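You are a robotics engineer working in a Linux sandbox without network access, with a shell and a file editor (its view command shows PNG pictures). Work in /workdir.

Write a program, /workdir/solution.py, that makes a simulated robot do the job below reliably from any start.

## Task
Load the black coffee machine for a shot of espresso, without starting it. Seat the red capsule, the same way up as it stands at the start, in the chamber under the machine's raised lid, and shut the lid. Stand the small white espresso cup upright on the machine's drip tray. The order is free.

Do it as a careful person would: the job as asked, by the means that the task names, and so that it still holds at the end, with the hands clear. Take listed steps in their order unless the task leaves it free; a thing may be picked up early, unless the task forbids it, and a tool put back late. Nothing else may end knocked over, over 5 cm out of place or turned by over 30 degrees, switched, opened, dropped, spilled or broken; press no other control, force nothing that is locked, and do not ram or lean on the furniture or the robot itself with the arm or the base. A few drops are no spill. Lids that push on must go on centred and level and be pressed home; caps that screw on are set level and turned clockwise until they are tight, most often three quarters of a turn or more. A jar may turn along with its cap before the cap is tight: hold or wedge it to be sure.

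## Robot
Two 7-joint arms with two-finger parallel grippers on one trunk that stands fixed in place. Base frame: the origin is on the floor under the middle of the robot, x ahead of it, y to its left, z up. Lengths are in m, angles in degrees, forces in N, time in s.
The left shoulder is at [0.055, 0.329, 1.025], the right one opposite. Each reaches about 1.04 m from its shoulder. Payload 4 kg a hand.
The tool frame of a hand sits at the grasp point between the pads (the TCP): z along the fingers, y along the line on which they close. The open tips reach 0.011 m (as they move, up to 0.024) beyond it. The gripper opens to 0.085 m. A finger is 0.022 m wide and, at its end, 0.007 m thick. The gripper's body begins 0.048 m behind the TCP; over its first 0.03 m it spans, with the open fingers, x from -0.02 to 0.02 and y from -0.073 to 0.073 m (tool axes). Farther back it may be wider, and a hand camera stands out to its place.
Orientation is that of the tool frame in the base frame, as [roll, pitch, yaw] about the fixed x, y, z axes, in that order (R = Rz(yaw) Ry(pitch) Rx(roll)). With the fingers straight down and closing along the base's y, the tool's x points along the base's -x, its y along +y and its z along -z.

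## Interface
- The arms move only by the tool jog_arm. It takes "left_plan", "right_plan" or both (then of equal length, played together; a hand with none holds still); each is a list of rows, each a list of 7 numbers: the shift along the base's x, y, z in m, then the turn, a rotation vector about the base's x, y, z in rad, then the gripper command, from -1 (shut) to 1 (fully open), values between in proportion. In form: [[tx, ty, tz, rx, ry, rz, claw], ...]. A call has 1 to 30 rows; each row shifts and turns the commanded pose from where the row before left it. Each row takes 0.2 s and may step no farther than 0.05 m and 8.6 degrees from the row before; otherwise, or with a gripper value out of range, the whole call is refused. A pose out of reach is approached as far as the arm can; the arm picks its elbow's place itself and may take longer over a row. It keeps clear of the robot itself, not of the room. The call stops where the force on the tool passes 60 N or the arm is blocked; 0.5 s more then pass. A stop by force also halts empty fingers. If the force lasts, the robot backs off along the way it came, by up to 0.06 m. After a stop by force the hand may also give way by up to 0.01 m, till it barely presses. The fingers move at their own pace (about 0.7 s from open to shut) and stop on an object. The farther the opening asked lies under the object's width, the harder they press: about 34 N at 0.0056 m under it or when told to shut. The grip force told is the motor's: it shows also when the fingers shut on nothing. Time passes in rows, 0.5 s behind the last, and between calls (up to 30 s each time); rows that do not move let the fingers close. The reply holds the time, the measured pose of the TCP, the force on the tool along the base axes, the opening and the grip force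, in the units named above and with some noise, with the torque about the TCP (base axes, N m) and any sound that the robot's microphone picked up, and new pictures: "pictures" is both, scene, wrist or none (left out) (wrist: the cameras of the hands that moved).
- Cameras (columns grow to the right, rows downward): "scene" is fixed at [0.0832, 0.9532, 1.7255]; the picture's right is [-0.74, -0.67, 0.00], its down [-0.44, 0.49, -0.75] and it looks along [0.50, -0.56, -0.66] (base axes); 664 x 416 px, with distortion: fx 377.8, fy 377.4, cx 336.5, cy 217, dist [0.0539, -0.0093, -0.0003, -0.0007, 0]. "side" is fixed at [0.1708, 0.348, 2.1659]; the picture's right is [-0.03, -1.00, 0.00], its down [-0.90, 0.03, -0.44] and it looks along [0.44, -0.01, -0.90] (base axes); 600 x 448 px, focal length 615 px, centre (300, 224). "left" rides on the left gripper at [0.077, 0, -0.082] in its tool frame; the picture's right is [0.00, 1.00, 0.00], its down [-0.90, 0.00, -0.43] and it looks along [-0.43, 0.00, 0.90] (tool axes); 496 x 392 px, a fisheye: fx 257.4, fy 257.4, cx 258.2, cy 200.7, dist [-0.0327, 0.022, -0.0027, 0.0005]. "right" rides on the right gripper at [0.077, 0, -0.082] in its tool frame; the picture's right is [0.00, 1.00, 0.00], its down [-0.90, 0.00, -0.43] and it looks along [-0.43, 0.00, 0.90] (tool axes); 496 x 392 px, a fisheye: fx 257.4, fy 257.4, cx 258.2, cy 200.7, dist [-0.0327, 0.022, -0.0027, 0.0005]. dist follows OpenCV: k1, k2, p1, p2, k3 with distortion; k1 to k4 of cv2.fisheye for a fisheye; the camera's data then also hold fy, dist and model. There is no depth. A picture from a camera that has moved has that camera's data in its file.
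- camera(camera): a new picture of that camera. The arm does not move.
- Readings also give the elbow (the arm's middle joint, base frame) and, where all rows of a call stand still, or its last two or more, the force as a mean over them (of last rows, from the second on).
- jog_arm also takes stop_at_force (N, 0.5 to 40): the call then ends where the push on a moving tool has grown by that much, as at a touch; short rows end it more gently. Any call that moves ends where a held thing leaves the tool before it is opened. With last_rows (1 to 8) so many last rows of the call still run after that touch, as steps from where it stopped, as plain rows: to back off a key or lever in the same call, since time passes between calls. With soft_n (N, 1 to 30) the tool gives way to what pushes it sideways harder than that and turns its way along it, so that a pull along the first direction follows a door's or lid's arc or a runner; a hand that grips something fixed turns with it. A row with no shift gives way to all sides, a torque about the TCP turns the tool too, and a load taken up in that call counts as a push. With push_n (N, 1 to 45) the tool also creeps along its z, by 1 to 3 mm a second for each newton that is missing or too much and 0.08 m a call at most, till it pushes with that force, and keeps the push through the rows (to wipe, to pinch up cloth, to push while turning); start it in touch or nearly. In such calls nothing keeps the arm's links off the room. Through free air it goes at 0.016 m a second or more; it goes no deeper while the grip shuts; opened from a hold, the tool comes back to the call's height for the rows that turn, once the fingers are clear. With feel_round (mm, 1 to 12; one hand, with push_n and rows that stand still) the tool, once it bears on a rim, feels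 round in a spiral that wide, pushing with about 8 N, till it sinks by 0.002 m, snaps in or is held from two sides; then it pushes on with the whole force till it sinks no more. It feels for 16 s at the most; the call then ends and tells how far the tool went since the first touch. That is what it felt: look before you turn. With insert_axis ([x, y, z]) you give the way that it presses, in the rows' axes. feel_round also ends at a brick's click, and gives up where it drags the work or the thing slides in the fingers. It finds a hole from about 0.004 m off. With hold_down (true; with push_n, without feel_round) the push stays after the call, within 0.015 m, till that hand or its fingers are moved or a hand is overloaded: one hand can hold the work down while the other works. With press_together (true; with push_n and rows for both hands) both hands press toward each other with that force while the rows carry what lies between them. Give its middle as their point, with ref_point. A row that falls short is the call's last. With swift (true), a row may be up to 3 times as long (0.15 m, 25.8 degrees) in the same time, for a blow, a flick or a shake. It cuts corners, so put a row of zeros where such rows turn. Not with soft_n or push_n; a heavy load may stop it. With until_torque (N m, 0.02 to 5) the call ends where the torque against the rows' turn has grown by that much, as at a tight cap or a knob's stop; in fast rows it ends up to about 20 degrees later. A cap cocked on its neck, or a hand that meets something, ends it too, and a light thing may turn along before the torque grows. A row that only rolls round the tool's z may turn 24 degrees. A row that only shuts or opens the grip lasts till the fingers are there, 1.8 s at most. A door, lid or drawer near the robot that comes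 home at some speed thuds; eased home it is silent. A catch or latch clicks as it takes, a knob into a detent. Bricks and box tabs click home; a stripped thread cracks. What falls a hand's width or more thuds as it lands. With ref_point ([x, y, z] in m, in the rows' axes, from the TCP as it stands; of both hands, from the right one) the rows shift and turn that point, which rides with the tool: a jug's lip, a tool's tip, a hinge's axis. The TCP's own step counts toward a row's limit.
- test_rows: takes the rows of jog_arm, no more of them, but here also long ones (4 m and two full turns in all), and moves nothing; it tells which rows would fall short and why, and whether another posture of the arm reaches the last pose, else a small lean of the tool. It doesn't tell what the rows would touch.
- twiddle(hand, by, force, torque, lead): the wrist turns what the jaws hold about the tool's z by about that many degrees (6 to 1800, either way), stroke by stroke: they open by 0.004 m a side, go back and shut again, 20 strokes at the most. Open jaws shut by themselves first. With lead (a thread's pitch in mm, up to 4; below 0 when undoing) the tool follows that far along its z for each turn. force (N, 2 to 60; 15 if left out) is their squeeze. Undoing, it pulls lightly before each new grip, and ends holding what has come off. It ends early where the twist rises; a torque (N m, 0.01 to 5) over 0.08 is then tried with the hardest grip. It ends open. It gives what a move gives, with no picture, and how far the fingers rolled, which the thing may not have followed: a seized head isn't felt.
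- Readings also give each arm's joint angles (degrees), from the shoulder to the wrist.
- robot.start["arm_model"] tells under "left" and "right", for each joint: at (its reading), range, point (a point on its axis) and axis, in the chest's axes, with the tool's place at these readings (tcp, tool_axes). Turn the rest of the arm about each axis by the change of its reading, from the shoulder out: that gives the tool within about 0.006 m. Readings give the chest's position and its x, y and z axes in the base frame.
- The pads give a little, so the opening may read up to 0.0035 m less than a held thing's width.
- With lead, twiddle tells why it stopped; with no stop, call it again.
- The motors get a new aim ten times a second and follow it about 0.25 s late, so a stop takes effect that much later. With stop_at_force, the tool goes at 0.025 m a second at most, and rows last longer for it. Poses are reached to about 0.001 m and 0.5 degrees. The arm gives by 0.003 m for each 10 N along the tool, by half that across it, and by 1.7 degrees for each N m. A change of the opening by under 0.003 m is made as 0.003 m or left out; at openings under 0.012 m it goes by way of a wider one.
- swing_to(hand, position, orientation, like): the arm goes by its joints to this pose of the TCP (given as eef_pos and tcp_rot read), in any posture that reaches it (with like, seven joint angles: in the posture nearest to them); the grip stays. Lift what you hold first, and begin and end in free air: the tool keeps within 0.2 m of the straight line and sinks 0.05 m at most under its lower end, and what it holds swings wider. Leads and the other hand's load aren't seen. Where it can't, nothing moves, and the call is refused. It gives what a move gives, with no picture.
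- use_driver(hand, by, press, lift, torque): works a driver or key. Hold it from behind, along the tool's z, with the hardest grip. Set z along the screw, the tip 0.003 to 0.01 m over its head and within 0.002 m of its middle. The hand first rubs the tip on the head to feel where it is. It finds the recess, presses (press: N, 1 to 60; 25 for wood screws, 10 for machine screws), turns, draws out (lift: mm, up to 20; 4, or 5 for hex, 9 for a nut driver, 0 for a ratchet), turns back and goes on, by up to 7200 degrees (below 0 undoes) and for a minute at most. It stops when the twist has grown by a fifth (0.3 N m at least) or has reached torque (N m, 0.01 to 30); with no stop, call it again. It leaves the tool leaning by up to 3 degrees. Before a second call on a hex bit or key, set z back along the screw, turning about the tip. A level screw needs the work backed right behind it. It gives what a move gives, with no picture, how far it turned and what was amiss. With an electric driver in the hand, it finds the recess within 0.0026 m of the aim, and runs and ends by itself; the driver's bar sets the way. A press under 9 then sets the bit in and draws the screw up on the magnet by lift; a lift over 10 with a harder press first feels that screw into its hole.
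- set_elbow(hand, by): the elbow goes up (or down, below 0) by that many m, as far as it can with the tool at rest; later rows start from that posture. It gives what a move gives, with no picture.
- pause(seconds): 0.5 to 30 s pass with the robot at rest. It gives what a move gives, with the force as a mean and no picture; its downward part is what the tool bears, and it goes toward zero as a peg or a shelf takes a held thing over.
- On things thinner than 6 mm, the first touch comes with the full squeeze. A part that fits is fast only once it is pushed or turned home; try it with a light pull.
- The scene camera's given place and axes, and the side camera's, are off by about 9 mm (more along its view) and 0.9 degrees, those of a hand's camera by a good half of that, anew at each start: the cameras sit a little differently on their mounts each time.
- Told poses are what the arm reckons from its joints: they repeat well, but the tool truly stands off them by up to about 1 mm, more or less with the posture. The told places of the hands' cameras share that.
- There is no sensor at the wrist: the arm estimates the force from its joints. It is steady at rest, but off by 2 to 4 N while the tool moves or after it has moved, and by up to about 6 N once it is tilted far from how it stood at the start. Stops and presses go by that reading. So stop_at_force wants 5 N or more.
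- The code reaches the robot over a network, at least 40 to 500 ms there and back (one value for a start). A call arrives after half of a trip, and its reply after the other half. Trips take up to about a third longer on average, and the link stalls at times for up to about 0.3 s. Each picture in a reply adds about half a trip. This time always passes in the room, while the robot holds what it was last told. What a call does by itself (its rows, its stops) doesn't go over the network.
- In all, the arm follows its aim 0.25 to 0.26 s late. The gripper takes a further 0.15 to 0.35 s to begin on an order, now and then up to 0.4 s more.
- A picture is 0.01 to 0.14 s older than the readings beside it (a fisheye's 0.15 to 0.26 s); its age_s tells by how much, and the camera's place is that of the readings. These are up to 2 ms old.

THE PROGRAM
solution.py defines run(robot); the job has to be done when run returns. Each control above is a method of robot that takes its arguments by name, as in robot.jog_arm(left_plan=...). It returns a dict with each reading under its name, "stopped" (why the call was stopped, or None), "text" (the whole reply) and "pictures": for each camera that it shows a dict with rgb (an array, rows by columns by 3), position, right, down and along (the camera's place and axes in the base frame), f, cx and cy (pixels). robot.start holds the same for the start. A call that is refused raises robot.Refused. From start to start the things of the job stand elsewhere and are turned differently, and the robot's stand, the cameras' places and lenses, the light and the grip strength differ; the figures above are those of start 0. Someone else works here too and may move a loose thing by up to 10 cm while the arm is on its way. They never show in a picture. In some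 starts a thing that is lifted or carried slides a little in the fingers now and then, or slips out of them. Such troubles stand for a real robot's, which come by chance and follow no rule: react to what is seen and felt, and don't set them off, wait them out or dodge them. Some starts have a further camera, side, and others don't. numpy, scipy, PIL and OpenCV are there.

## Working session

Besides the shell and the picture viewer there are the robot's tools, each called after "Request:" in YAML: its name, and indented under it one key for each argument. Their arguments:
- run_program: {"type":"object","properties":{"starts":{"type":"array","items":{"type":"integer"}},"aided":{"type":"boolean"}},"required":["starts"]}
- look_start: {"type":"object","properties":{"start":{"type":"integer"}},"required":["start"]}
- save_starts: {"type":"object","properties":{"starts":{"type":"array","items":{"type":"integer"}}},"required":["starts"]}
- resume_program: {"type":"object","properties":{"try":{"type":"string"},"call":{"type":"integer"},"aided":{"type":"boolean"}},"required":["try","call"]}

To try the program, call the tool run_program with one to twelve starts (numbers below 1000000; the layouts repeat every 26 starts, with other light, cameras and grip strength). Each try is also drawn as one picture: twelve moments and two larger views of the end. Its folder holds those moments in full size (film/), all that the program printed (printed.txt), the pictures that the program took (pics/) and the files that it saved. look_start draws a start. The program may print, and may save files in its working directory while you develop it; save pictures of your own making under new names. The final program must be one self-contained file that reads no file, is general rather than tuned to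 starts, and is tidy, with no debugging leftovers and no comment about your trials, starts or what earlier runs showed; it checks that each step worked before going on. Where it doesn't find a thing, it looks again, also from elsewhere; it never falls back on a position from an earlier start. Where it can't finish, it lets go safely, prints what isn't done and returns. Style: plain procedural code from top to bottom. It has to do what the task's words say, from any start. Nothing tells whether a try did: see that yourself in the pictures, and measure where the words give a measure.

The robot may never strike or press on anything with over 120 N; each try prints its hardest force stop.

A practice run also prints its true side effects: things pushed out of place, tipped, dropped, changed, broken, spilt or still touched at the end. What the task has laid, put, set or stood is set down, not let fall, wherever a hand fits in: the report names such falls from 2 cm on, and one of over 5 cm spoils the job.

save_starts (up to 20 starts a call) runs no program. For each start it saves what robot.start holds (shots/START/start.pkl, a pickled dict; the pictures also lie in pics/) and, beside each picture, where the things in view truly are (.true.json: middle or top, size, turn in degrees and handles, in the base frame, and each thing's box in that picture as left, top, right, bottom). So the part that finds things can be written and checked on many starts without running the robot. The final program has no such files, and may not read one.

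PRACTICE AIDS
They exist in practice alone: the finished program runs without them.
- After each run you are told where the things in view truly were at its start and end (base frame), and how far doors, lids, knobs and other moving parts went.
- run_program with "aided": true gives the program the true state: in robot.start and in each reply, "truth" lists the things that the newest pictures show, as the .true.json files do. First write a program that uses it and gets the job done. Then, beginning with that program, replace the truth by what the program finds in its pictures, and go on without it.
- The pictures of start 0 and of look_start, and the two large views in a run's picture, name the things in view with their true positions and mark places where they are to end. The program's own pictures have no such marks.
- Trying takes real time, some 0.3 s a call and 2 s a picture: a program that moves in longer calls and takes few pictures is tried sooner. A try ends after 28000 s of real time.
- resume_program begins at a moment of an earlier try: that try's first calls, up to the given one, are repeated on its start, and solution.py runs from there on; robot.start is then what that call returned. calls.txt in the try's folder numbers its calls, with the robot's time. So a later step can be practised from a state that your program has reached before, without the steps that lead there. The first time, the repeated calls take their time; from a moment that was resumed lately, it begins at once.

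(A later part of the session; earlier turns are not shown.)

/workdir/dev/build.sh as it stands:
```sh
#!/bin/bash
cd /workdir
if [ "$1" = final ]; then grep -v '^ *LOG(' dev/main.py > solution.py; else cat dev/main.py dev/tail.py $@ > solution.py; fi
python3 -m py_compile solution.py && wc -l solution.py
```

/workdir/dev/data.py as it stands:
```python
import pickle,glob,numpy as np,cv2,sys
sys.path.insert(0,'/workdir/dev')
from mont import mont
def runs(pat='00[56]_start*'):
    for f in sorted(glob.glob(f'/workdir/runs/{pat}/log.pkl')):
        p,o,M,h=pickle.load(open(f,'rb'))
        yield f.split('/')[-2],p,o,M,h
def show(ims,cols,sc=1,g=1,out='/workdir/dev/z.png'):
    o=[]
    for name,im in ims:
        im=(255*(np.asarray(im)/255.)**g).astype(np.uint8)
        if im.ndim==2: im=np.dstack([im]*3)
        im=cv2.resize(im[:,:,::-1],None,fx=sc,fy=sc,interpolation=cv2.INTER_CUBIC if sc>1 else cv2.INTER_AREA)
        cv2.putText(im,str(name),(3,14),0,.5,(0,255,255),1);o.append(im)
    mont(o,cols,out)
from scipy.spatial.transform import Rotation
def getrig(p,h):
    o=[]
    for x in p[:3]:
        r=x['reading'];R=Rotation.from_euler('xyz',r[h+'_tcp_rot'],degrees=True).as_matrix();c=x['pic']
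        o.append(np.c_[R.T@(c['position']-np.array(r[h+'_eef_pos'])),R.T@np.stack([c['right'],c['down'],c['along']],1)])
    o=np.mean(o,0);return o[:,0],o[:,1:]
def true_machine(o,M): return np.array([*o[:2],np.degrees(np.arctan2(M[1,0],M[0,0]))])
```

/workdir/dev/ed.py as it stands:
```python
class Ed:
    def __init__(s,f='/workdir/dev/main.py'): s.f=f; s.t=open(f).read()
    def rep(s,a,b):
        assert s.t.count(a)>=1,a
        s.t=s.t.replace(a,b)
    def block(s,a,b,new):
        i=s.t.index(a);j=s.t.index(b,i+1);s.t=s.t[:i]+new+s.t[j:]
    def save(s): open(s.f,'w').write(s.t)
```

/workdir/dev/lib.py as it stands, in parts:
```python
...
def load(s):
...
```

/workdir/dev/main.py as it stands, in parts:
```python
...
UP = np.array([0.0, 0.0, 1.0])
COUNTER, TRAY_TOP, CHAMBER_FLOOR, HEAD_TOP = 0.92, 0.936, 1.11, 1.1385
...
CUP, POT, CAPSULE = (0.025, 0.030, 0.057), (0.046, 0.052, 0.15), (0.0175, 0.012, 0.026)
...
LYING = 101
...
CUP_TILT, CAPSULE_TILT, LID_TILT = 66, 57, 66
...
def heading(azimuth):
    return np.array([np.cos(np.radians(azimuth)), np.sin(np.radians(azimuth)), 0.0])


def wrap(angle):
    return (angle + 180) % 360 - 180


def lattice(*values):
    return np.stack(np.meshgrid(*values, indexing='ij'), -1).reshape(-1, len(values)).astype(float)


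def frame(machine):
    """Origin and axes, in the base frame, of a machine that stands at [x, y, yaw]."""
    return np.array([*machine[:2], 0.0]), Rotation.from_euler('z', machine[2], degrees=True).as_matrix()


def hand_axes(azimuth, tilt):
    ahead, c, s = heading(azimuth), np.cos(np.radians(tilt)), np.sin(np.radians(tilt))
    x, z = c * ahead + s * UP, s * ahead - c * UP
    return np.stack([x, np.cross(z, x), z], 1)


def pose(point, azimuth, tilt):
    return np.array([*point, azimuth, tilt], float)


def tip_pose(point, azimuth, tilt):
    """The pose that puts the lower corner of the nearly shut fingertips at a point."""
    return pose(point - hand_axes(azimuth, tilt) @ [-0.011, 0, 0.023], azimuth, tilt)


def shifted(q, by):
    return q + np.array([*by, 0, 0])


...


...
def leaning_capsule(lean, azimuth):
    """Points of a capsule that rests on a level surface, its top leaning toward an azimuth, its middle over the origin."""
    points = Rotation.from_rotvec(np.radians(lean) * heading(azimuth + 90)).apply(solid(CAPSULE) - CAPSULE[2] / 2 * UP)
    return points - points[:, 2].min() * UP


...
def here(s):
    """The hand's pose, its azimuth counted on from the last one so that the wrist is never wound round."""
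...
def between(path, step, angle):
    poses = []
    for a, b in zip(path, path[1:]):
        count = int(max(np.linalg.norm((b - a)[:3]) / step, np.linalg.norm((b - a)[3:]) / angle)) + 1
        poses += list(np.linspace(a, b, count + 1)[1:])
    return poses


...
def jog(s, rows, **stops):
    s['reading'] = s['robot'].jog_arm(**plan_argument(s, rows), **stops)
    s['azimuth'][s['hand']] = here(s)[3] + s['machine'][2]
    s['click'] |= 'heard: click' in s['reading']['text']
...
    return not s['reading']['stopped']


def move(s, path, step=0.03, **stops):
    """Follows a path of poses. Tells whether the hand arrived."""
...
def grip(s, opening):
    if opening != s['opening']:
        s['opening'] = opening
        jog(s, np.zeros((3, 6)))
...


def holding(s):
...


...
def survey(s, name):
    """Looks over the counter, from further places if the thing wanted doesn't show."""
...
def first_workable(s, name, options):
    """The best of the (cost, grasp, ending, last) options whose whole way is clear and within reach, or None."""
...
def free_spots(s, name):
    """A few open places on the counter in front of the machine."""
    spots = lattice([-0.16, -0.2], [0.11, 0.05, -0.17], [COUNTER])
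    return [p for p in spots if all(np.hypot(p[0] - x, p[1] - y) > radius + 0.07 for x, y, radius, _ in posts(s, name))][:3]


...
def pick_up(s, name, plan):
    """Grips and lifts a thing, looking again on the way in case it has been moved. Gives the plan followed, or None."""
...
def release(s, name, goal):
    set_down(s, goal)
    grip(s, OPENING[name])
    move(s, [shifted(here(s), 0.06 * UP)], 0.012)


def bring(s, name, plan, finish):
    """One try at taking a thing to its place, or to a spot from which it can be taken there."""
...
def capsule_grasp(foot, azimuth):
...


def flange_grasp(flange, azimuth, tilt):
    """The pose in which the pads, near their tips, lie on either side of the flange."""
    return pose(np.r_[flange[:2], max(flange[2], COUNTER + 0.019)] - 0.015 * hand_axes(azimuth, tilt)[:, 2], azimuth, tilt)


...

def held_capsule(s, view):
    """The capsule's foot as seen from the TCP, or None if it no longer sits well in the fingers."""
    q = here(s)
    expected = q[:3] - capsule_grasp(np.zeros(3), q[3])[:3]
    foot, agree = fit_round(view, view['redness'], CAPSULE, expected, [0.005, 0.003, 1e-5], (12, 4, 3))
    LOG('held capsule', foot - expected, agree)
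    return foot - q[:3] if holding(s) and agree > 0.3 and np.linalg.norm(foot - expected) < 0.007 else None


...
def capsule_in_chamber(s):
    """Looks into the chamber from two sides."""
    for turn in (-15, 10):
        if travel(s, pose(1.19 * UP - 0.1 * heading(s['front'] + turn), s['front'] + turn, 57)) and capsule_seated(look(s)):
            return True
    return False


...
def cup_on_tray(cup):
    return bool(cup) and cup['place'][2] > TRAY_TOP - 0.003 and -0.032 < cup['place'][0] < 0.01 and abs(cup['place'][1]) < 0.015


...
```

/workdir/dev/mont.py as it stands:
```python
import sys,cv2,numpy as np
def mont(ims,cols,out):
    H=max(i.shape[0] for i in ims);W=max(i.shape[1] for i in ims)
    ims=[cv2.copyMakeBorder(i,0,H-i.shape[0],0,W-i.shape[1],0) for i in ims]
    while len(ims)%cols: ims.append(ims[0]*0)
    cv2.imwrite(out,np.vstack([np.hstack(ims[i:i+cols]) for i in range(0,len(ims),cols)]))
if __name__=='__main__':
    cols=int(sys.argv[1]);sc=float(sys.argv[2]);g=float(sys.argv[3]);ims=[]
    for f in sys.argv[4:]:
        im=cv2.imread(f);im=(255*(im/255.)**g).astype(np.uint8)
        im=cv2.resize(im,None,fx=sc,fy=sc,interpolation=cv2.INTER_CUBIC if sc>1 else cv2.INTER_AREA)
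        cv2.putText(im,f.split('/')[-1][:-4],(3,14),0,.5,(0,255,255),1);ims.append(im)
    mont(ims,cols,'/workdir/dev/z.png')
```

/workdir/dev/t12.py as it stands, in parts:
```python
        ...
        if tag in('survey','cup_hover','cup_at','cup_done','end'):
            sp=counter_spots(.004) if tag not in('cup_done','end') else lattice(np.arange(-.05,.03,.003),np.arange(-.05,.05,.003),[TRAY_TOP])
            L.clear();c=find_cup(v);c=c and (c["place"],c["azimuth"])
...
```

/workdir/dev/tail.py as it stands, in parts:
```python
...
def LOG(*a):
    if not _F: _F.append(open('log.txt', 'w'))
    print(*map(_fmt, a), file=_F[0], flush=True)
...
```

```bash
cd /workdir/dev; python3 - <<'E'
from ed import Ed
e=Ed()
e.rep("return tip_pose(foot + 0.008 * heading(azimuth) + 0.012 * UP, azimuth, CAPSULE_TILT)",
      '"""The fingertips reach far down the cone, leaving free only the part that is to enter the mouth."""\n    return tip_pose(foot + 0.002 * heading(azimuth) + 0.0092 * UP, azimuth, CAPSULE_TILT)')
e.rep("(HEAD_TOP - 0.0105) * UP","(HEAD_TOP - 0.009) * UP")
e.rep("((0.13, -0.1), (0.13, 0.025), (0.06, 0.025), (0, 0))","((0.11, -0.165), (0.1, 0.02), (0.055, 0.023), (0, 0))")
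e.rep("""    s['click'] |= 'heard: click' in s['reading']['text']
""","""    s['click'] |= 'heard: click' in s['reading']['text']
    s['lost'] |= 'left the tool' in s['reading']['text']
""")
e.rep("""        s['opening'] = opening
        jog(s, np.zeros((3, 6)))""","""        s['opening'] = opening
        jog(s, np.zeros((3, 6)))
    s['lost'] = False""")
e.rep("return s['reading'][s['hand'] + '_finger_gap'] > s['opening'] + 0.001","return not s['lost'] and s['reading'][s['hand'] + '_finger_gap'] > s['opening'] + 0.001")
e.rep("click=False, neighbours","click=False, lost=False,\n             neighbours")
e.block("def counter_spots","def find_cup",'''def standing_spots(step):
    """Places on the counter round the machine, and on its tray."""
    spots = lattice(np.arange(-0.275, 0.03, step), np.arange(-0.46, 0.4, step), [COUNTER])
    tray = lattice(np.arange(-0.05, 0.025, step), np.arange(-0.05, 0.051, step), [TRAY_TOP])
    return np.vstack([spots[(spots[:, 0] < -0.07) | (np.abs(spots[:, 1]) > 0.075)], tray])


''')
e.rep("np.vstack([counter_spots(0.003), lattice(np.arange(-0.05, 0.025, 0.003), np.arange(-0.05, 0.051, 0.003), [TRAY_TOP])])","standing_spots(0.003)")
e.rep("counter_spots","standing_spots")
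e.rep("COUNTER + (0.036 if s['capsule']['lean'] else CAPSULE[2])","s['capsule']['place'][2] + (0.036 if s['capsule']['lean'] else CAPSULE[2])")
e.rep("LYING = 103","LYING = 101")
e.block("    stood = seated = False","    shut = seated",'''    stood = seated = False
    for _ in range(2):
        for _ in range(4):
            if not seated:
                seated = bring(s, 'capsule', plan_capsule, seat_capsule) if survey(s, 'capsule') else capsule_in_chamber(s)
        for _ in range(3):
            if not stood and survey(s, 'cup'):
                stood = cup_on_tray(s['cup']) or bring(s, 'cup', plan_cup, stand_cup)
''')
e.rep("step 2: the cup","step 3: the cup");e.rep("step 3: the capsule","step 2: the capsule")
t=e.t
a=t.index("# ---------------------------------------------------------------- step 3: the cup");b=t.index("# ---------------------------------------------------------------- step 2: the capsule");c=t.index("# ---------------------------------------------------------------- step 4")
e.t=t[:a]+t[b:c]+t[a:b]+t[c:]
e.rep("cup onto the drip tray, red capsule into the chamber, lid shut.","red capsule into the chamber, cup onto the drip tray, lid shut.")
e.save()
E
sed -i 's/counter_spots/standing_spots/' t8.py
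cat > x2.py <<'E'


_fm = find_machine
def find_machine(s):
    s['hand'] = 'left' if s['reading']['left_eef_pos'][0] > 0.45 else 'right'
    s.update(machine=np.zeros(3), mount=np.zeros(6)); s['azimuth'][s['hand']] = 0
    return _fm(s)
E
./build.sh dev/x2.py; tail -2 ../runs/012_start2/calls.txt; tail -1 ../runs/013_start2/calls.txt
```

```text
984 solution.py
36 67.8 s jog_arm
37 69.0 s jog_arm
143 251.2 s jog_arm
```

Request:
resume_program:
  try: "012_start2"
  call: 37
  aided: true

```text
start 2: the program ran to its end; ended at 70 s after 0 calls; force stops 0; side effects: none; picture: runs/014_start2/film.png
truly, at the start (base frame, m): coffee capsule middle [0.664, 0.58, 0.933], turned -114.0 degrees; capsule chamber top [0.821, 0.43, 1.11], turned 0.0 degrees; capsule lid middle [0.857, 0.43, 1.195], turned to 62.0 degrees (shut 0.0, open 80.0); espresso cup middle [0.65, 0.22, 0.949], turned -114.0 degrees; coffee machine drip tray top [0.812, 0.43, 0.936], turned 0.0 degrees; hob four zone key middle [0.624, -0.305, 0.926], slid to -0.0 (shut 0.0, open 0.002); hob three zone key middle [0.624, -0.265, 0.926], slid to -0.0 (shut 0.0, open 0.002); hob two zone key middle [0.624, -0.225, 0.926], slid to -0.0 (shut 0.0, open 0.002); hob one zone key middle [0.624, -0.185, 0.926], slid to -0.0 (shut 0.0, open 0.002); oven temperature dial middle [0.564, -0.325, 0.82], turned to 0.0 degrees (shut 0.0, open 260.0); hob plus key middle [0.624, -0.125, 0.926], slid to -0.0 (shut 0.0, open 0.002); hob minus key middle [0.624, -0.085, 0.926], slid to -0.0 (shut 0.0, open 0.002); tap spout middle [0.279, 1.067, 1.192], turned to 0.0 degrees (shut 0.0, open 60.0); hob power key middle [0.624, -0.045, 0.926], slid to -0.0 (shut 0.0, open 0.002)
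truly, at the end (base frame, m): coffee capsule middle [0.667, 0.586, 0.933], turned -112.0 degrees; capsule chamber top [0.821, 0.43, 1.11], turned 0.0 degrees; capsule lid middle [0.857, 0.43, 1.195], turned to 62.0 degrees (shut 0.0, open 80.0); espresso cup middle [0.79, 0.42, 0.965], turned -150.0 degrees; coffee machine drip tray top [0.812, 0.43, 0.936], turned 0.0 degrees; microwave timer dial middle [0.76, 0.676, 1.017], turned to -0.0 degrees (shut 0.0, open 300.0); microwave power dial middle [0.76, 0.676, 1.114], turned to 180.0 degrees (shut 0.0, open 180.0); coffee capsule middle [0.645, 0.37, 0.933], turned 0.0 degrees; capsule coffee machine middle [0.933, 0.43, 1.03], turned -90.0 degrees; coffee key middle [0.92, 0.43, 1.136], slid to -0.0 (shut 0.0, open 0.002); used capsule pot middle [0.8, 0.295, 0.995], turned 0.0 degrees; hob four zone key middle [0.624, -0.305, 0.926], slid to -0.0 (shut 0.0, open 0.002); hob three zone key middle [0.624, -0.265, 0.926], slid to -0.0 (shut 0.0, open 0.002); hob two zone key middle [0.624, -0.225, 0.926], slid to -0.0 (shut 0.0, open 0.002); microwave door middle [0.788, 0.906, 1.061], turned to 0.0 degrees (shut 0.0, open 100.0); hob one zone key middle [0.624, -0.185, 0.926], slid to -0.0 (shut 0.0, open 0.002)
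truly, parts that move: capsule lid turns from 0 (shut) to 80 (open) degrees: 62 at the start, 62 to 62 on the way, 62 at the end; hob four zone key slides from 0 (shut) to 2 (open) mm: -0 at the start, -0 to -0 on the way, -0 at the end; hob three zone key slides from 0 (shut) to 2 (open) mm: -0 at the start, -0 to -0 on the way, -0 at the end; hob two zone key slides from 0 (shut) to 2 (open) mm: -0 at the start, -0 to -0 on the way, -0 at the end; hob one zone key slides from 0 (shut) to 2 (open) mm: -0 at the start, -0 to -0 on the way, -0 at the end; oven temperature dial turns from 0 (shut) to 260 (open) degrees: 0 at the start, 0 to 0 on the way, 0 at the end; hob plus key slides from 0 (shut) to 2 (open) mm: -0 at the start, -0 to -0 on the way, -0 at the end; hob minus key slides from 0 (shut) to 2 (open) mm: -0 at the start, -0 to -0 on the way, -0 at the end
Not done: the coffee machine was not found, and nothing was moved.
```

```bash
cd /workdir; cat > dev/l.sh <<'E'
#!/bin/bash
# l.sh run from to
sed -E 's/ \(chamber[^)]*\)//; s/ \(cup[^)]*\)//; s/err (\[[^]]*\])/e\1/; s/\(left hand\): |\(right hand\): //' /workdir/runs/$1/log.txt | grep -v '^white\|^teal\|^machine\|^confirm\|^guess' | sed -n "${2:-1},${3:-999}p" | cut -c1-${W:-190}
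E
chmod +x dev/l.sh; dev/l.sh $(ls runs | tail -1) 8 60
```

```text
sed: can't read /workdir/runs/014_start2/log.txt: No such file or directory
```

```bash
cd /workdir/dev; cat > x3.py <<'E'


def red_truth(s):
    o, M = frame(s['machine'])
    for t in s['reading']['truth']:
        if t['name'] == 'coffee capsule':
            p = M.T @ (np.array(t['centre']) - o)
            if np.linalg.norm(p[:2] - [-.176, -.06]) > .01: return p, t['tilt'], round(wrap(t['yaw'] - s['machine'][2]))


def run(robot):
    rng = np.random.default_rng(int(robot.start['left_eef_pos'][0] * 1e4 + robot.start['pictures']['scene']['rgb'].sum()))
    s = dict(robot=robot, reading=robot.start, hand=None, opening=0.085, click=False, lost=False, neighbours=[], cup=None, capsule=None,
             azimuth={hand: 180 * np.sign(arm['at'][6] * arm['axis'][6][2]) for hand, arm in robot.start['arm_model'].items()})
    try:
        find_machine(s)
        fails = 0
        for k in range(10):
            if not survey(s, 'capsule'): LOG('DROP gone', red_truth(s)); return
            LOG('DROP seen', s['capsule'], red_truth(s))
            job = pick_up(s, 'capsule', plan_capsule)
            if job is None:
                fails += 1; LOG('DROP pick failed')
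                if fails > 2: return
            elif job['last']:
                path = between([here(s), *job['carry']], .02, 6)
                n = int(rng.integers(1, len(path) * FRACTION))
                move(s, path[:n], .02); grip(s, .045); jog(s, np.zeros((5, 6)))
                LOG('DROP from', here(s), '->', red_truth(s))
            else:
                ok = move(s, job['carry'], .018); LOG('DROP turned', ok, holding(s), red_truth(s))
                release(s, 'capsule', job['goal']); LOG('DROP stood', red_truth(s))
    finally: pickle.dump(_pics, open('pics.pkl', 'wb'))
FRACTION = 0.8
E
./build.sh dev/x3.py
```

```text
1011 solution.py
```

Request:
run_program:
  starts: [6,3,9]
  aided: true

```text
start 6: the program ran to its end; ended at 79 s after 48 calls; force stops 0; side effects: coffee capsule was dropped, not set down; picture: runs/015_start6/film.png
truly, at the start (base frame, m): coffee capsule middle [0.703, 0.474, 0.933], turned -95.0 degrees; capsule chamber top [0.821, 0.38, 1.11], turned 0.0 degrees; capsule lid middle [0.857, 0.38, 1.195], turned to 62.0 degrees (shut 0.0, open 80.0); espresso cup middle [0.612, 0.144, 0.949], turned -159.0 degrees; coffee machine drip tray top [0.812, 0.38, 0.936], turned 0.0 degrees; hob four zone key middle [0.624, -0.355, 0.926], slid to -0.0 (shut 0.0, open 0.002); hob three zone key middle [0.624, -0.315, 0.926], slid to -0.0 (shut 0.0, open 0.002); hob two zone key middle [0.624, -0.275, 0.926], slid to -0.0 (shut 0.0, open 0.002); coffee capsule middle [0.645, 0.32, 0.933], turned 0.0 degrees; hob one zone key middle [0.624, -0.235, 0.926], slid to -0.0 (shut 0.0, open 0.002); hob plus key middle [0.624, -0.175, 0.926], slid to -0.0 (shut 0.0, open 0.002); oven temperature dial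 middle [0.564, -0.375, 0.82], turned to 0.0 degrees (shut 0.0, open 260.0); hob minus key middle [0.624, -0.135, 0.926], slid to -0.0 (shut 0.0, open 0.002); hob power key middle [0.624, -0.095, 0.926], slid to -0.0 (shut 0.0, open 0.002)
truly, at the end (base frame, m): coffee capsule middle [0.704, 0.405, 0.936], turned 174.0 degrees; capsule chamber top [0.821, 0.38, 1.11], turned 0.0 degrees; capsule lid middle [0.857, 0.38, 1.195], turned to 62.0 degrees (shut 0.0, open 80.0); espresso cup middle [0.612, 0.144, 0.949], turned -159.0 degrees; coffee machine drip tray top [0.812, 0.38, 0.936], turned 0.0 degrees; hob four zone key middle [0.624, -0.355, 0.926], slid to -0.0 (shut 0.0, open 0.002); hob three zone key middle [0.624, -0.315, 0.926], slid to -0.0 (shut 0.0, open 0.002); hob two zone key middle [0.624, -0.275, 0.926], slid to -0.0 (shut 0.0, open 0.002); coffee capsule middle [0.645, 0.32, 0.933], turned 0.0 degrees; hob one zone key middle [0.624, -0.235, 0.926], slid to -0.0 (shut 0.0, open 0.002); hob plus key middle [0.624, -0.175, 0.926], slid to -0.0 (shut 0.0, open 0.002); oven temperature dial middle [0.564, -0.375, 0.82], turned to 0.0 degrees (shut 0.0, open 260.0); hob minus key middle [0.624, -0.135, 0.926], slid to -0.0 (shut 0.0, open 0.002); hob power key middle [0.624, -0.095, 0.926], slid to -0.0 (shut 0.0, open 0.002); used capsule pot middle [0.8, 0.245, 0.995], turned 0.0 degrees; microwave power dial middle [0.76, 0.626, 1.114], turned to 180.0 degrees (shut 0.0, open 180.0)
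truly, parts that move: capsule lid turns from 0 (shut) to 80 (open) degrees: 62 at the start, 62 to 62 on the way, 62 at the end; hob four zone key slides from 0 (shut) to 2 (open) mm: -0 at the start, -0 to -0 on the way, -0 at the end; hob three zone key slides from 0 (shut) to 2 (open) mm: -0 at the start, -0 to -0 on the way, -0 at the end; hob two zone key slides from 0 (shut) to 2 (open) mm: -0 at the start, -0 to -0 on the way, -0 at the end; hob one zone key slides from 0 (shut) to 2 (open) mm: -0 at the start, -0 to -0 on the way, -0 at the end; hob plus key slides from 0 (shut) to 2 (open) mm: -0 at the start, -0 to -0 on the way, -0 at the end; oven temperature dial turns from 0 (shut) to 260 (open) degrees: 0 at the start, 0 to 0 on the way, 0 at the end; hob minus key slides from 0 (shut) to 2 (open) mm: -0 at the start, -0 to -0 on the way, -0 at the end

start 3: the program ran to its end; ended at 87 s after 48 calls; force stops 0; side effects: coffee capsule was dropped, not set down; picture: runs/015_start3/film.png
truly, at the start (base frame, m): coffee capsule middle [0.665, 0.53, 0.933], turned 61.0 degrees; capsule chamber top [0.821, 0.43, 1.11], turned 0.0 degrees; capsule lid middle [0.857, 0.43, 1.195], turned to 62.0 degrees (shut 0.0, open 80.0); espresso cup middle [0.614, 0.179, 0.949], turned 158.0 degrees; coffee machine drip tray top [0.812, 0.43, 0.936], turned 0.0 degrees; hob four zone key middle [0.624, -0.305, 0.926], slid to -0.0 (shut 0.0, open 0.002); hob three zone key middle [0.624, -0.265, 0.926], slid to -0.0 (shut 0.0, open 0.002); hob two zone key middle [0.624, -0.225, 0.926], slid to -0.0 (shut 0.0, open 0.002); hob one zone key middle [0.624, -0.185, 0.926], slid to -0.0 (shut 0.0, open 0.002); oven temperature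 dial middle [0.564, -0.325, 0.82], turned to 0.0 degrees (shut 0.0, open 260.0); hob plus key middle [0.624, -0.125, 0.926], slid to -0.0 (shut 0.0, open 0.002); hob minus key middle [0.624, -0.085, 0.926], slid to -0.0 (shut 0.0, open 0.002); tap spout middle [0.279, 1.067, 1.192], turned to 0.0 degrees (shut 0.0, open 60.0); hob power key middle [0.624, -0.045, 0.926], slid to -0.0 (shut 0.0, open 0.002)
truly, at the end (base frame, m): coffee capsule middle [0.742, 0.437, 0.935], turned 0.0 degrees; capsule chamber top [0.821, 0.43, 1.11], turned 0.0 degrees; capsule lid middle [0.857, 0.43, 1.195], turned to 62.0 degrees (shut 0.0, open 80.0); espresso cup middle [0.614, 0.179, 0.949], turned 158.0 degrees; coffee machine drip tray top [0.812, 0.43, 0.936], turned 0.0 degrees; hob four zone key middle [0.624, -0.305, 0.926], slid to -0.0 (shut 0.0, open 0.002); hob three zone key middle [0.624, -0.265, 0.926], slid to -0.0 (shut 0.0, open 0.002); coffee capsule middle [0.645, 0.37, 0.933], turned 0.0 degrees; hob two zone key middle [0.624, -0.225, 0.926], slid to -0.0 (shut 0.0, open 0.002); hob one zone key middle [0.624, -0.185, 0.926], slid to -0.0 (shut 0.0, open 0.002); oven temperature dial middle [0.564, -0.325, 0.82], turned to 0.0 degrees (shut 0.0, open 260.0); hob plus key middle [0.624, -0.125, 0.926], slid to -0.0 (shut 0.0, open 0.002); hob minus key middle [0.624, -0.085, 0.926], slid to -0.0 (shut 0.0, open 0.002); used capsule pot middle [0.8, 0.295, 0.995], turned 0.0 degrees; hob power key middle [0.624, -0.045, 0.926], slid to -0.0 (shut 0.0, open 0.002); microwave power dial middle [0.76, 0.676, 1.114], turned to 180.0 degrees (shut 0.0, open 180.0)
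truly, parts that move: capsule lid turns from 0 (shut) to 80 (open) degrees: 62 at the start, 62 to 62 on the way, 62 at the end; hob four zone key slides from 0 (shut) to 2 (open) mm: -0 at the start, -0 to -0 on the way, -0 at the end; hob three zone key slides from 0 (shut) to 2 (open) mm: -0 at the start, -0 to -0 on the way, -0 at the end; hob two zone key slides from 0 (shut) to 2 (open) mm: -0 at the start, -0 to -0 on the way, -0 at the end; hob one zone key slides from 0 (shut) to 2 (open) mm: -0 at the start, -0 to -0 on the way, -0 at the end; oven temperature dial turns from 0 (shut) to 260 (open) degrees: 0 at the start, 0 to 0 on the way, 0 at the end; hob plus key slides from 0 (shut) to 2 (open) mm: -0 at the start, -0 to -0 on the way, -0 at the end; hob minus key slides from 0 (shut) to 2 (open) mm: -0 at the start, -0 to -0 on the way, -0 at the end

start 9: the program ran to its end; ended at 197 s after 110 calls; force stops 0; side effects: coffee capsule was dropped, not set down; picture: runs/015_start9/film.png
truly, at the start (base frame, m): coffee capsule middle [0.625, 0.424, 0.933], turned -72.0 degrees; capsule chamber top [0.821, 0.38, 1.11], turned 0.0 degrees; capsule lid middle [0.857, 0.38, 1.195], turned to 62.0 degrees (shut 0.0, open 80.0); espresso cup middle [0.732, 0.125, 0.949], turned -18.0 degrees; coffee machine drip tray top [0.812, 0.38, 0.936], turned 0.0 degrees; hob four zone key middle [0.624, -0.355, 0.926], slid to -0.0 (shut 0.0, open 0.002); hob three zone key middle [0.624, -0.315, 0.926], slid to -0.0 (shut 0.0, open 0.002); hob two zone key middle [0.624, -0.275, 0.926], slid to -0.0 (shut 0.0, open 0.002); coffee capsule middle [0.645, 0.32, 0.933], turned 0.0 degrees; hob one zone key middle [0.624, -0.235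, 0.926], slid to -0.0 (shut 0.0, open 0.002); hob plus key middle [0.624, -0.175, 0.926], slid to -0.0 (shut 0.0, open 0.002); oven temperature dial middle [0.564, -0.375, 0.82], turned to 0.0 degrees (shut 0.0, open 260.0); hob minus key middle [0.624, -0.135, 0.926], slid to -0.0 (shut 0.0, open 0.002); hob power key middle [0.624, -0.095, 0.926], slid to -0.0 (shut 0.0, open 0.002)
truly, at the end (base frame, m): coffee capsule middle [0.731, 0.367, 0.936], turned -131.0 degrees; capsule chamber top [0.821, 0.38, 1.11], turned 0.0 degrees; capsule lid middle [0.857, 0.38, 1.195], turned to 62.0 degrees (shut 0.0, open 80.0); espresso cup middle [0.732, 0.125, 0.949], turned -18.0 degrees; coffee machine drip tray top [0.812, 0.38, 0.936], turned 0.0 degrees; coffee capsule middle [0.645, 0.32, 0.933], turned 0.0 degrees; used capsule pot middle [0.8, 0.245, 0.995], turned 0.0 degrees; capsule coffee machine middle [0.933, 0.38, 1.03], turned -90.0 degrees; coffee key middle [0.92, 0.38, 1.137], slid to -0.0 (shut 0.0, open 0.002); microwave timer dial middle [0.76, 0.626, 1.017], turned to -0.0 degrees (shut 0.0, open 300.0); kitchen roll middle [0.93, 0.2, 1.04], turned 0.0 degrees; kitchen roll holder middle [0.93, 0.2, 1.057], turned 0.0 degrees; microwave power dial middle [0.76, 0.626, 1.114], turned to 180.0 degrees (shut 0.0, open 180.0); hob four zone key middle [0.624, -0.355, 0.926], slid to -0.0 (shut 0.0, open 0.002); hob three zone key middle [0.624, -0.315, 0.926], slid to -0.0 (shut 0.0, open 0.002); hob two zone key middle [0.624, -0.275, 0.926], slid to -0.0 (shut 0.0, open 0.002)
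truly, parts that move: capsule lid turns from 0 (shut) to 80 (open) degrees: 62 at the start, 62 to 62 on the way, 62 at the end; hob four zone key slides from 0 (shut) to 2 (open) mm: -0 at the start, -0 to -0 on the way, -0 at the end; hob three zone key slides from 0 (shut) to 2 (open) mm: -0 at the start, -0 to -0 on the way, -0 at the end; hob two zone key slides from 0 (shut) to 2 (open) mm: -0 at the start, -0 to -0 on the way, -0 at the end; hob one zone key slides from 0 (shut) to 2 (open) mm: -0 at the start, -0 to -0 on the way, -0 at the end; hob plus key slides from 0 (shut) to 2 (open) mm: -0 at the start, -0 to -0 on the way, -0 at the end; oven temperature dial turns from 0 (shut) to 260 (open) degrees: 0 at the start, 0 to 0 on the way, 0 at the end; hob minus key slides from 0 (shut) to 2 (open) mm: -0 at the start, -0 to -0 on the way, -0 at the end
```

```bash
cd /workdir; for r in $(ls runs | tail -3); do echo $r; grep '^DROP\|unreach' runs/$r/log.txt | cut -c1-170| uniq -w 13 ; done
```

```text
015_start3
DROP seen {place=[-0.1564,0.0994,0.92] lean=0 azimuth=0} ([-0.1556,0.1006,0.933] 0 61)
DROP from [-0.1172,-0.0066,1.0685,3.4771,57.1001] -> ([-0.088,-0.0277,0.933] 0 52)
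DROP seen {place=[-0.0876,-0.0277,0.92] lean=0 azimuth=0} ([-0.088,-0.0277,0.933] 0 52)
DROP from [-0.1128,-0.0057,1.1437,3.177,57.0001] -> ([-0.0789,0.0073,0.935] 100 0)
DROP seen {place=[-0.0771,0.0078,0.92] lean=101 azimuth=90} ([-0.0789,0.0073,0.935] 100 0)
DROP pick failed
DROP seen {place=[-0.0773,0.0079,0.92] lean=101 azimuth=100} ([-0.0789,0.0073,0.935] 100 0)
DROP pick failed
DROP seen {place=[-0.077,0.0075,0.92] lean=101 azimuth=90} ([-0.0789,0.0073,0.935] 100 0)
DROP pick failed
015_start6
DROP seen {place=[-0.1179,0.0946,0.92] lean=0 azimuth=0} ([-0.119,0.0943,0.933] 0 -95)
DROP from [-0.1264,0.0542,0.9959,6.7628,57.3002] -> ([-0.1131,0.0632,0.933] 0 -96)
DROP seen {place=[-0.1119,0.0626,0.92] lean=0 azimuth=0} ([-0.1131,0.0632,0.933] 0 -96)
DROP from [-0.1172,-0.0033,1.0693,1.6107,57.0001] -> ([-0.1183,0.0253,0.936] 100 174)
DROP seen {place=[-0.1153,0.024,0.92] lean=101 azimuth=-80} ([-0.1183,0.0253,0.936] 100 174)
DROP pick failed
DROP seen {place=[-0.115,0.0245,0.92] lean=101 azimuth=-80} ([-0.1183,0.0253,0.936] 100 174)
DROP pick failed
DROP seen {place=[-0.1154,0.0247,0.92] lean=101 azimuth=-80} ([-0.1183,0.0253,0.936] 100 174)
DROP pick failed
015_start9
DROP seen {place=[-0.1944,0.0447,0.92] lean=0 azimuth=0} ([-0.197,0.0435,0.933] 0 -72)
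DROP from [-0.1713,0.024,0.9947,6.7879,57.1] -> ([-0.145,0.0263,0.933] 0 -74)
DROP seen {place=[-0.1426,0.0284,0.92] lean=0 azimuth=0} ([-0.145,0.0263,0.933] 0 -74)
DROP from [-0.1185,-0.0029,1.05,2.1202,57.0002] -> ([-0.0962,-0.0259,0.933] 0 -74)
DROP seen {place=[-0.0936,-0.0256,0.92] lean=0 azimuth=0} ([-0.0962,-0.0259,0.933] 0 -74)
DROP from [-0.1137,-0.0034,1.1434,1.7042,56.8001] -> ([-0.0983,-0.0429,0.933] 0 -68)
DROP seen {place=[-0.095,-0.0431,0.92] lean=0 azimuth=0} ([-0.0983,-0.0429,0.933] 0 -68)
DROP from [-0.1192,-0.0039,1.0321,1.2532,56.8008] -> ([-0.0882,-0.0199,0.933] 0 -60)
DROP seen {place=[-0.085,-0.0201,0.92] lean=0 azimuth=0} ([-0.0882,-0.0199,0.933] 0 -60)
DROP from [-0.1191,-0.0035,1.0137,1.6718,57.0001] -> ([-0.0912,-0.0139,0.933] 0 -59)
DROP seen {place=[-0.0887,-0.0135,0.92] lean=0 azimuth=0} ([-0.0912,-0.0139,0.933] 0 -59)
DROP from [-0.1172,-0.0034,1.0692,1.5716,56.8001] -> ([-0.0912,-0.0139,0.936] 100 -131)
DROP seen {place=[-0.0876,-0.0135,0.92] lean=101 azimuth=160} ([-0.0912,-0.0139,0.936] 100 -131)
DROP pick failed
DROP seen {place=[-0.0791,-0.0133,0.92] lean=0 azimuth=0} ([-0.0912,-0.0139,0.936] 100 -131)
DROP pick failed
DROP seen {place=[-0.0799,-0.0145,0.92] lean=0 azimuth=0} ([-0.0912,-0.0139,0.936] 100 -131)
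DROP pick failed
```

```bash
cd /workdir/dev; python3 - <<'E'
from ed import Ed
e=Ed()
e.block("def flange_grasp","def held_capsule",'''def pinch(point, azimuth, tilt):
    """The pose in which the pads, near their tips, lie on either side of a point."""
    return pose(point - 0.015 * hand_axes(azimuth, tilt)[:, 2], azimuth, tilt)


def plan_capsule(s):
    """A standing capsule goes to the chamber. One that has fallen over is first righted, and one that is hemmed in moved into the open."""
    place, lean, towards = (s['capsule'][key] for key in ('place', 'lean', 'azimuth'))
    front, middle, direct, righting, moving = s['front'], place + 0.018 * UP, [], [], []
    flange = place + leaning_capsule(lean, towards)[:60].mean(0)

    def option(point, azimuth, tilt, spot, final_tilt):
        goal = pinch(spot + 0.019 * UP, front, final_tilt)
        return 0, pinch(point, azimuth, tilt), [shifted(goal, 0.04 * UP), shifted(goal, 0.01 * UP), goal], False

    if lean == 0:
        goal = capsule_grasp((HEAD_TOP - 0.009) * UP, front)
        ending = [shifted(goal, way) for way in ([-0.13, 0.04, -0.165], [-0.12, 0.04, 0.02], [-0.05, 0, 0.023], [0, 0, 0])]
        direct = [(0, capsule_grasp(place, azimuth), ending, True) for azimuth in range(-90, 91, 10)]
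    for spot in free_spots(s, 'capsule'):
        for azimuth in towards + np.arange(-360, 361, 90) if lean == LYING else range(-90, 91, 30):
            across = abs(wrap(azimuth - towards)) if lean == LYING else 0
            if lean and across != 90 and abs(azimuth) < 250:
                righting += [option(flange, azimuth, tilts[0], spot, tilts[1]) for tilts in ([(63, -10)] if across else [(-10, 63), (0, 63)])]
            if abs(azimuth) <= 100:
                moving += [option(flange if lean and across != 90 else middle, azimuth, tilt, spot, tilt) for tilt in (0, 30, 57)]
    return first_workable(s, 'capsule', direct) or first_workable(s, 'capsule', righting) or first_workable(s, 'capsule', moving)


''')
e.rep("lattice([-0.16, -0.2], [0.11, 0.05, -0.17], [COUNTER])","lattice([-0.17, -0.2], [0.07, 0.11, -0.18], [COUNTER])")
e.save()
t=open('x3.py').read()
t=t.replace("""                move(s, path[:n], .02); grip""","""                if rng.random() < .6: path, n = [np.r_[rng.uniform(-.2, -.13), rng.uniform(.02, .1), 0.99, rng.uniform(-60, 60), rng.uniform(-5, 5)]], 1
                move(s, path[:n], .02); grip""").replace("range(10)","range(14)")
open('x3.py','w').write(t)
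E
./build.sh dev/x3.py
```

```text
1016 solution.py
```

Request:
run_program:
  starts: [6,9]
  aided: true

```text
start 6: the program ran to its end; ended at 94 s after 54 calls; force stops 0; side effects: none; picture: runs/016_start6/film.png
truly, at the start (base frame, m): coffee capsule middle [0.703, 0.474, 0.933], turned -95.0 degrees; capsule chamber top [0.821, 0.38, 1.11], turned 0.0 degrees; capsule lid middle [0.857, 0.38, 1.195], turned to 62.0 degrees (shut 0.0, open 80.0); espresso cup middle [0.612, 0.144, 0.949], turned -159.0 degrees; coffee machine drip tray top [0.812, 0.38, 0.936], turned 0.0 degrees; hob four zone key middle [0.624, -0.355, 0.926], slid to -0.0 (shut 0.0, open 0.002); hob three zone key middle [0.624, -0.315, 0.926], slid to -0.0 (shut 0.0, open 0.002); hob two zone key middle [0.624, -0.275, 0.926], slid to -0.0 (shut 0.0, open 0.002); coffee capsule middle [0.645, 0.32, 0.933], turned 0.0 degrees; hob one zone key middle [0.624, -0.235, 0.926], slid to -0.0 (shut 0.0, open 0.002); hob plus key middle [0.624, -0.175, 0.926], slid to -0.0 (shut 0.0, open 0.002); oven temperature dial middle [0.564, -0.375, 0.82], turned to 0.0 degrees (shut 0.0, open 260.0); hob minus key middle [0.624, -0.135, 0.926], slid to -0.0 (shut 0.0, open 0.002); hob power key middle [0.624, -0.095, 0.926], slid to -0.0 (shut 0.0, open 0.002)
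truly, at the end (base frame, m): coffee capsule middle [0.675, 0.433, 0.936], turned 3.0 degrees; capsule chamber top [0.821, 0.38, 1.11], turned 0.0 degrees; capsule lid middle [0.857, 0.38, 1.195], turned to 62.0 degrees (shut 0.0, open 80.0); espresso cup middle [0.612, 0.144, 0.949], turned -159.0 degrees; coffee machine drip tray top [0.812, 0.38, 0.936], turned 0.0 degrees; coffee capsule middle [0.645, 0.32, 0.933], turned 0.0 degrees; microwave power dial middle [0.76, 0.626, 1.114], turned to 180.0 degrees (shut 0.0, open 180.0); microwave timer dial middle [0.76, 0.626, 1.017], turned to -0.0 degrees (shut 0.0, open 300.0); coffee key middle [0.92, 0.38, 1.137], slid to -0.0 (shut 0.0, open 0.002); used capsule pot middle [0.8, 0.245, 0.995], turned 0.0 degrees; capsule coffee machine middle [0.933, 0.38, 1.03], turned -90.0 degrees; hob four zone key middle [0.624, -0.355, 0.926], slid to -0.0 (shut 0.0, open 0.002); hob three zone key middle [0.624, -0.315, 0.926], slid to -0.0 (shut 0.0, open 0.002); hob two zone key middle [0.624, -0.275, 0.926], slid to -0.0 (shut 0.0, open 0.002); hob one zone key middle [0.624, -0.235, 0.926], slid to -0.0 (shut 0.0, open 0.002); oven temperature dial middle [0.564, -0.375, 0.82], turned to 0.0 degrees (shut 0.0, open 260.0)
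truly, parts that move: capsule lid turns from 0 (shut) to 80 (open) degrees: 62 at the start, 62 to 62 on the way, 62 at the end; hob four zone key slides from 0 (shut) to 2 (open) mm: -0 at the start, -0 to -0 on the way, -0 at the end; hob three zone key slides from 0 (shut) to 2 (open) mm: -0 at the start, -0 to -0 on the way, -0 at the end; hob two zone key slides from 0 (shut) to 2 (open) mm: -0 at the start, -0 to -0 on the way, -0 at the end; hob one zone key slides from 0 (shut) to 2 (open) mm: -0 at the start, -0 to -0 on the way, -0 at the end; hob plus key slides from 0 (shut) to 2 (open) mm: -0 at the start, -0 to -0 on the way, -0 at the end; oven temperature dial turns from 0 (shut) to 260 (open) degrees: 0 at the start, 0 to 0 on the way, 0 at the end; hob minus key slides from 0 (shut) to 2 (open) mm: -0 at the start, -0 to -0 on the way, -0 at the end
The capsule is not in the hand; looking for it again.

start 9: the program ran to its end; ended at 47 s after 28 calls; force stops 0; side effects: none; picture: runs/016_start9/film.png
truly, at the start (base frame, m): coffee capsule middle [0.625, 0.424, 0.933], turned -72.0 degrees; capsule chamber top [0.821, 0.38, 1.11], turned 0.0 degrees; capsule lid middle [0.857, 0.38, 1.195], turned to 62.0 degrees (shut 0.0, open 80.0); espresso cup middle [0.732, 0.125, 0.949], turned -18.0 degrees; coffee machine drip tray top [0.812, 0.38, 0.936], turned 0.0 degrees; hob four zone key middle [0.624, -0.355, 0.926], slid to -0.0 (shut 0.0, open 0.002); hob three zone key middle [0.624, -0.315, 0.926], slid to -0.0 (shut 0.0, open 0.002); hob two zone key middle [0.624, -0.275, 0.926], slid to -0.0 (shut 0.0, open 0.002); coffee capsule middle [0.645, 0.32, 0.933], turned 0.0 degrees; hob one zone key middle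 [0.624, -0.235, 0.926], slid to -0.0 (shut 0.0, open 0.002); hob plus key middle [0.624, -0.175, 0.926], slid to -0.0 (shut 0.0, open 0.002); oven temperature dial middle [0.564, -0.375, 0.82], turned to 0.0 degrees (shut 0.0, open 260.0); hob minus key middle [0.624, -0.135, 0.926], slid to -0.0 (shut 0.0, open 0.002); hob power key middle [0.624, -0.095, 0.926], slid to -0.0 (shut 0.0, open 0.002)
truly, at the end (base frame, m): 
truly, parts that move: capsule lid turns from 0 (shut) to 80 (open) degrees: 62 at the start, 62 to 62 on the way, 62 at the end; hob four zone key slides from 0 (shut) to 2 (open) mm: -0 at the start, -0 to -0 on the way, -0 at the end; hob three zone key slides from 0 (shut) to 2 (open) mm: -0 at the start, -0 to -0 on the way, -0 at the end; hob two zone key slides from 0 (shut) to 2 (open) mm: -0 at the start, -0 to -0 on the way, -0 at the end; hob one zone key slides from 0 (shut) to 2 (open) mm: -0 at the start, -0 to -0 on the way, -0 at the end; hob plus key slides from 0 (shut) to 2 (open) mm: -0 at the start, -0 to -0 on the way, -0 at the end; oven temperature dial turns from 0 (shut) to 260 (open) degrees: 0 at the start, 0 to 0 on the way, 0 at the end; hob minus key slides from 0 (shut) to 2 (open) mm: -0 at the start, -0 to -0 on the way, -0 at the end
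```

```bash
cd /workdir; for r in $(ls runs | tail -2); do echo $r; grep '^DROP\|unreach\|^plan' runs/$r/log.txt | grep -v 'True)$' | sed -E 's/(\.[0-9]{3})[0-9]/\1/g; s/place=|lean=|azimuth=//g' | cut -c1-150| uniq -w 13 ; done
```

```text
016_start6
DROP seen {[-0.118,0.093,0.92] 0 0} ([-0.118,0.094,0.933] 0 -95)
DROP from [-0.2,0.059,0.989,-13.965,1.1] -> ([-0.118,0.038,0.936] 100 75)
DROP seen {[-0.115,0.038,0.92] 101 140} ([-0.118,0.038,0.936] 100 75)
plan capsule {[-0.115,0.038,0.92] 101 140} ([-0.116,0.039,0.944,-40.0,63.0] [-0.167,0.070,0.953,1.662,-10.0] False)
DROP pick failed
DROP seen {[-0.106,0.009,0.92] 0 0} ([-0.108,0.012,0.933] 0 -118)
DROP from [-0.177,0.037,0.989,-52.566,-1.7] -> ([-0.147,0.053,0.936] 100 3)
DROP gone ([-0.147,0.053,0.936] 100 3)
016_start9
DROP seen {[-0.193,0.044,0.92] 0 0} ([-0.196,0.043,0.933] 0 -72)
DROP from [-0.157,0.025,0.989,3.523,2.4] -> None
DROP gone None
```

```bash
cd /workdir; W=200 dev/l.sh 016_start6 22 60 | grep -v '^cup\|grip 0.085'; echo; W=200 dev/l.sh 016_start9 18 40;  cd dev; python3 - <<'E'
import pickle
from data import *
p=pickle.load(open('../runs/016_start6/pics.pkl','rb'))
q=pickle.load(open('../runs/016_start9/pics.pkl','rb'))
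show([(i,p[i]['pic']['rgb']) for i in (6,7,8,-1)]+[(i,q[i]['pic']['rgb']) for i in (-1,)]+[('film',cv2.resize(cv2.imread(sorted(glob.glob('../runs/016_start9/film/*'))[11])[:,:,::-1],(496,392)))],3,.9)
E
```

```text
  grip 0.026 0.03 18.7 
  move True [-0.129,0.092,0.991,10.0,57.0] e[-0.3,0.0,0.3,-0.2,0.1]  [-33,29,-25,113,-20,-18,30] (0.2 3.7 -2.1) 0.03 31.6 
  move True [-0.2,0.059,0.99,-14.404,1.166] e[-0.4,0.3,-0.1,0.3,-0.1]  [-10,37,1,62,-1,78,26] (-0.6 1.5 -0.2) 0.03 34.5 
  grip 0.045 0.0449 0.1 
DROP from [-0.2,0.0594,0.9899,-13.9652,1.1] -> ([-0.1181,0.0382,0.936] 100 75)
  move False [-0.36,-0.06,1.21,1.662,45.0] e[159.1,119.5,-37.4,-15.7,-43.6]  [-11,43,2,17,-2,117,25] (-0.7 1.3 -0.9) 0.0846 41.6 
  look 6 survey (capsule [-0.1181,0.0382,0.923] 75 100)
capsule (0.9284 [-0.1157,0.0387,0.92] 101 140) (0.83 0.75) 0.9284
DROP seen {place=[-0.1157,0.0387,0.92] lean=101 azimuth=140} ([-0.1181,0.0382,0.936] 100 75)
  grip 0.06 0.0597 0.0 
plan capsule {place=[-0.1157,0.0387,0.92] lean=101 azimuth=140} ([-0.1162,0.0391,0.944,-40.0,63.0] [-0.1674,0.0701,0.9538,1.6624,-10.0] False)
  move True [-0.13,0.051,0.994,-40.0,63.0] e[-0.5,-0.9,-0.1,0.0,-0.1]  [-12,43,34,93,-93,79,127] (-1.3 2.3 -0.8) 0.0597 53.2 
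  look 7 look_for (capsule [-0.1181,0.0382,0.923] 75 100)
capsule (0.9356 [-0.1167,0.0359,0.92] 101 140) (0.86 0.83) 0.9356
  move True [-0.117,0.036,0.944,-40.0,63.0] e[0.3,-0.2,0.5,-0.1,-0.1]  [-12,48,31,94,-97,77,132] (-0.2 3.5 -2.3) 0.0597 56.0 
  look 8 look_for (capsule [-0.1181,0.0382,0.923] 75 100)
capsule (0.9371 [-0.1173,0.0356,0.92] 101 140) (0.87 0.79) 0.9371
  grip 0.026 0.0347 32.7 
  move False [-0.116,0.039,0.984,-40.0,63.0] e[-0.3,0.1,0.5,0.0,0.3] 5 the held thing left the tool; the comman [-11,44,33,92,-94,78,127] (-0.1 0.5 -1.7) 0.0242 59.9 
DROP pick failed
  move True [-0.36,-0.06,1.21,1.662,45.0] e[0.1,0.4,0.2,0.1,-0.2]  [-17,-18,-13,106,-6,46,2] (1.7 2.8 -0.3) 0.085 66.1 
  look 9 survey (capsule [-0.1082,0.0122,0.92] -118 0)
capsule (0.9926 [-0.106,0.0098,0.92] 0 0) (0.99 0.84) 0.9218
DROP seen {place=[-0.106,0.0098,0.92] lean=0 azimuth=0} ([-0.1082,0.0122,0.933] 0 -118)
  grip 0.06 0.0601 0.1 
plan capsule {place=[-0.106,0.0098,0.92] lean=0 azimuth=0} ([-0.1173,0.0098,0.951,0.0,57.0] [-0.0113,-0.0003,1.1605,1.6624,57.0] True)
  move True [-0.134,0.01,1.001,0.0,57.0] e[0.2,0.4,-0.4,-0.1,0.1]  [-34,28,-34,115,-18,-17,33] (-1.4 3.0 0.1) 0.0601 72.1 
  look 10 look_for (capsule [-0.1082,0.0122,0.92] -118 0)
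capsule (0.9942 [-0.1062,0.0112,0.92] 0 0) (0.99 0.87) 0.8534
  move True [-0.118,0.011,0.951,0.0,57.0] e[-0.1,0.0,0.0,-0.1,0.2]  [-32,36,-33,115,-15,-25,33] (0.1 1.3 1.0) 0.0601 75.0 
  look 11 look_for (capsule [-0.1082,0.0122,0.92] -118 0)
capsule (1.0188 [-0.1065,0.0112,0.92] 0 0) (1.02 0.78) 0.8539
  grip 0.026 0.03 19.5 
  move True [-0.117,0.01,0.991,0.0,57.0] e[-0.0,0.6,0.1,-0.1,0.1]  [-32,31,-32,112,-18,-17,32] (-0.7 5.8 -1.7) 0.03 78.6 
  move True [-0.178,0.037,0.99,-52.582,-1.628] e[0.0,-0.4,-0.6,0.0,-0.1]  [-16,43,-20,54,15,85,52] (0.9 2.1 0.3) 0.03 82.2 

capsule (0.9916 [-0.195,0.045,0.92] 0 0) (0.99 0.84) 0.8518
  move True [-0.206,0.043,0.951,10.0,57.0] e[0.7,0.3,0.2,0.2,-0.2]  [4,25,17,131,9,-33,-13] (-0.5 0.1 5.2) 0.0605 29.2 
  look 5 look_for (capsule [-0.1968,0.0435,0.92] -72 0)
capsule (1.0124 [-0.1955,0.0445,0.92] 0 0) (1.01 0.73) 0.8363
  grip 0.026 0.0295 17.6 
  move True [-0.205,0.043,0.991,10.0,57.0] e[-0.2,0.4,0.6,0.1,-0.1]  [4,18,17,128,10,-24,-13] (-0.1 1.5 1.5) 0.0295 33.1 
  move True [-0.156,0.026,0.99,3.961,2.45] e[-0.8,-0.2,-0.5,-0.4,-0.0]  [-14,43,-17,53,12,81,-3] (0.4 3.9 3.6) 0.0295 36.0 
  grip 0.045 0.0455 0.1 
DROP from [-0.157,0.0257,0.9893,3.523,2.4] -> None
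  grip 0.085 0.0851 0.0 
  move False [-0.36,-0.06,1.21,1.655,45.0] e[202.1,85.1,-66.4,2.1,-42.4]  [-7,50,-1,9,1,117,3] (1.3 -0.5 2.8) 0.0851 43.4 
  move False [-0.33,0.14,1.21,1.655,35.0] e[171.3,-114.2,-62.0,2.1,-32.1]  [-7,50,-1,8,1,118,3] (1.4 0.2 1.2) 0.0851 44.3 
  move False [-0.33,-0.24,1.21,1.655,35.0] e[170.4,264.7,-58.8,2.1,-31.7]  [-7,49,-1,9,1,117,3] (0.3 1.1 0.9) 0.0851 45.1 
  move False [-0.22,0.14,1.21,-18.345,45.0] e[59.3,-114.4,-56.4,22.1,-41.4]  [-7,48,-2,10,1,116,3] (1.1 0.8 1.2) 0.0851 45.9 
  move False [-0.22,-0.26,1.21,11.655,45.0] e[58.9,284.9,-53.5,-7.9,-41.4]  [-7,49,-1,8,1,118,3] (0.3 1.2 0.8) 0.0851 46.7 
DROP gone None
```

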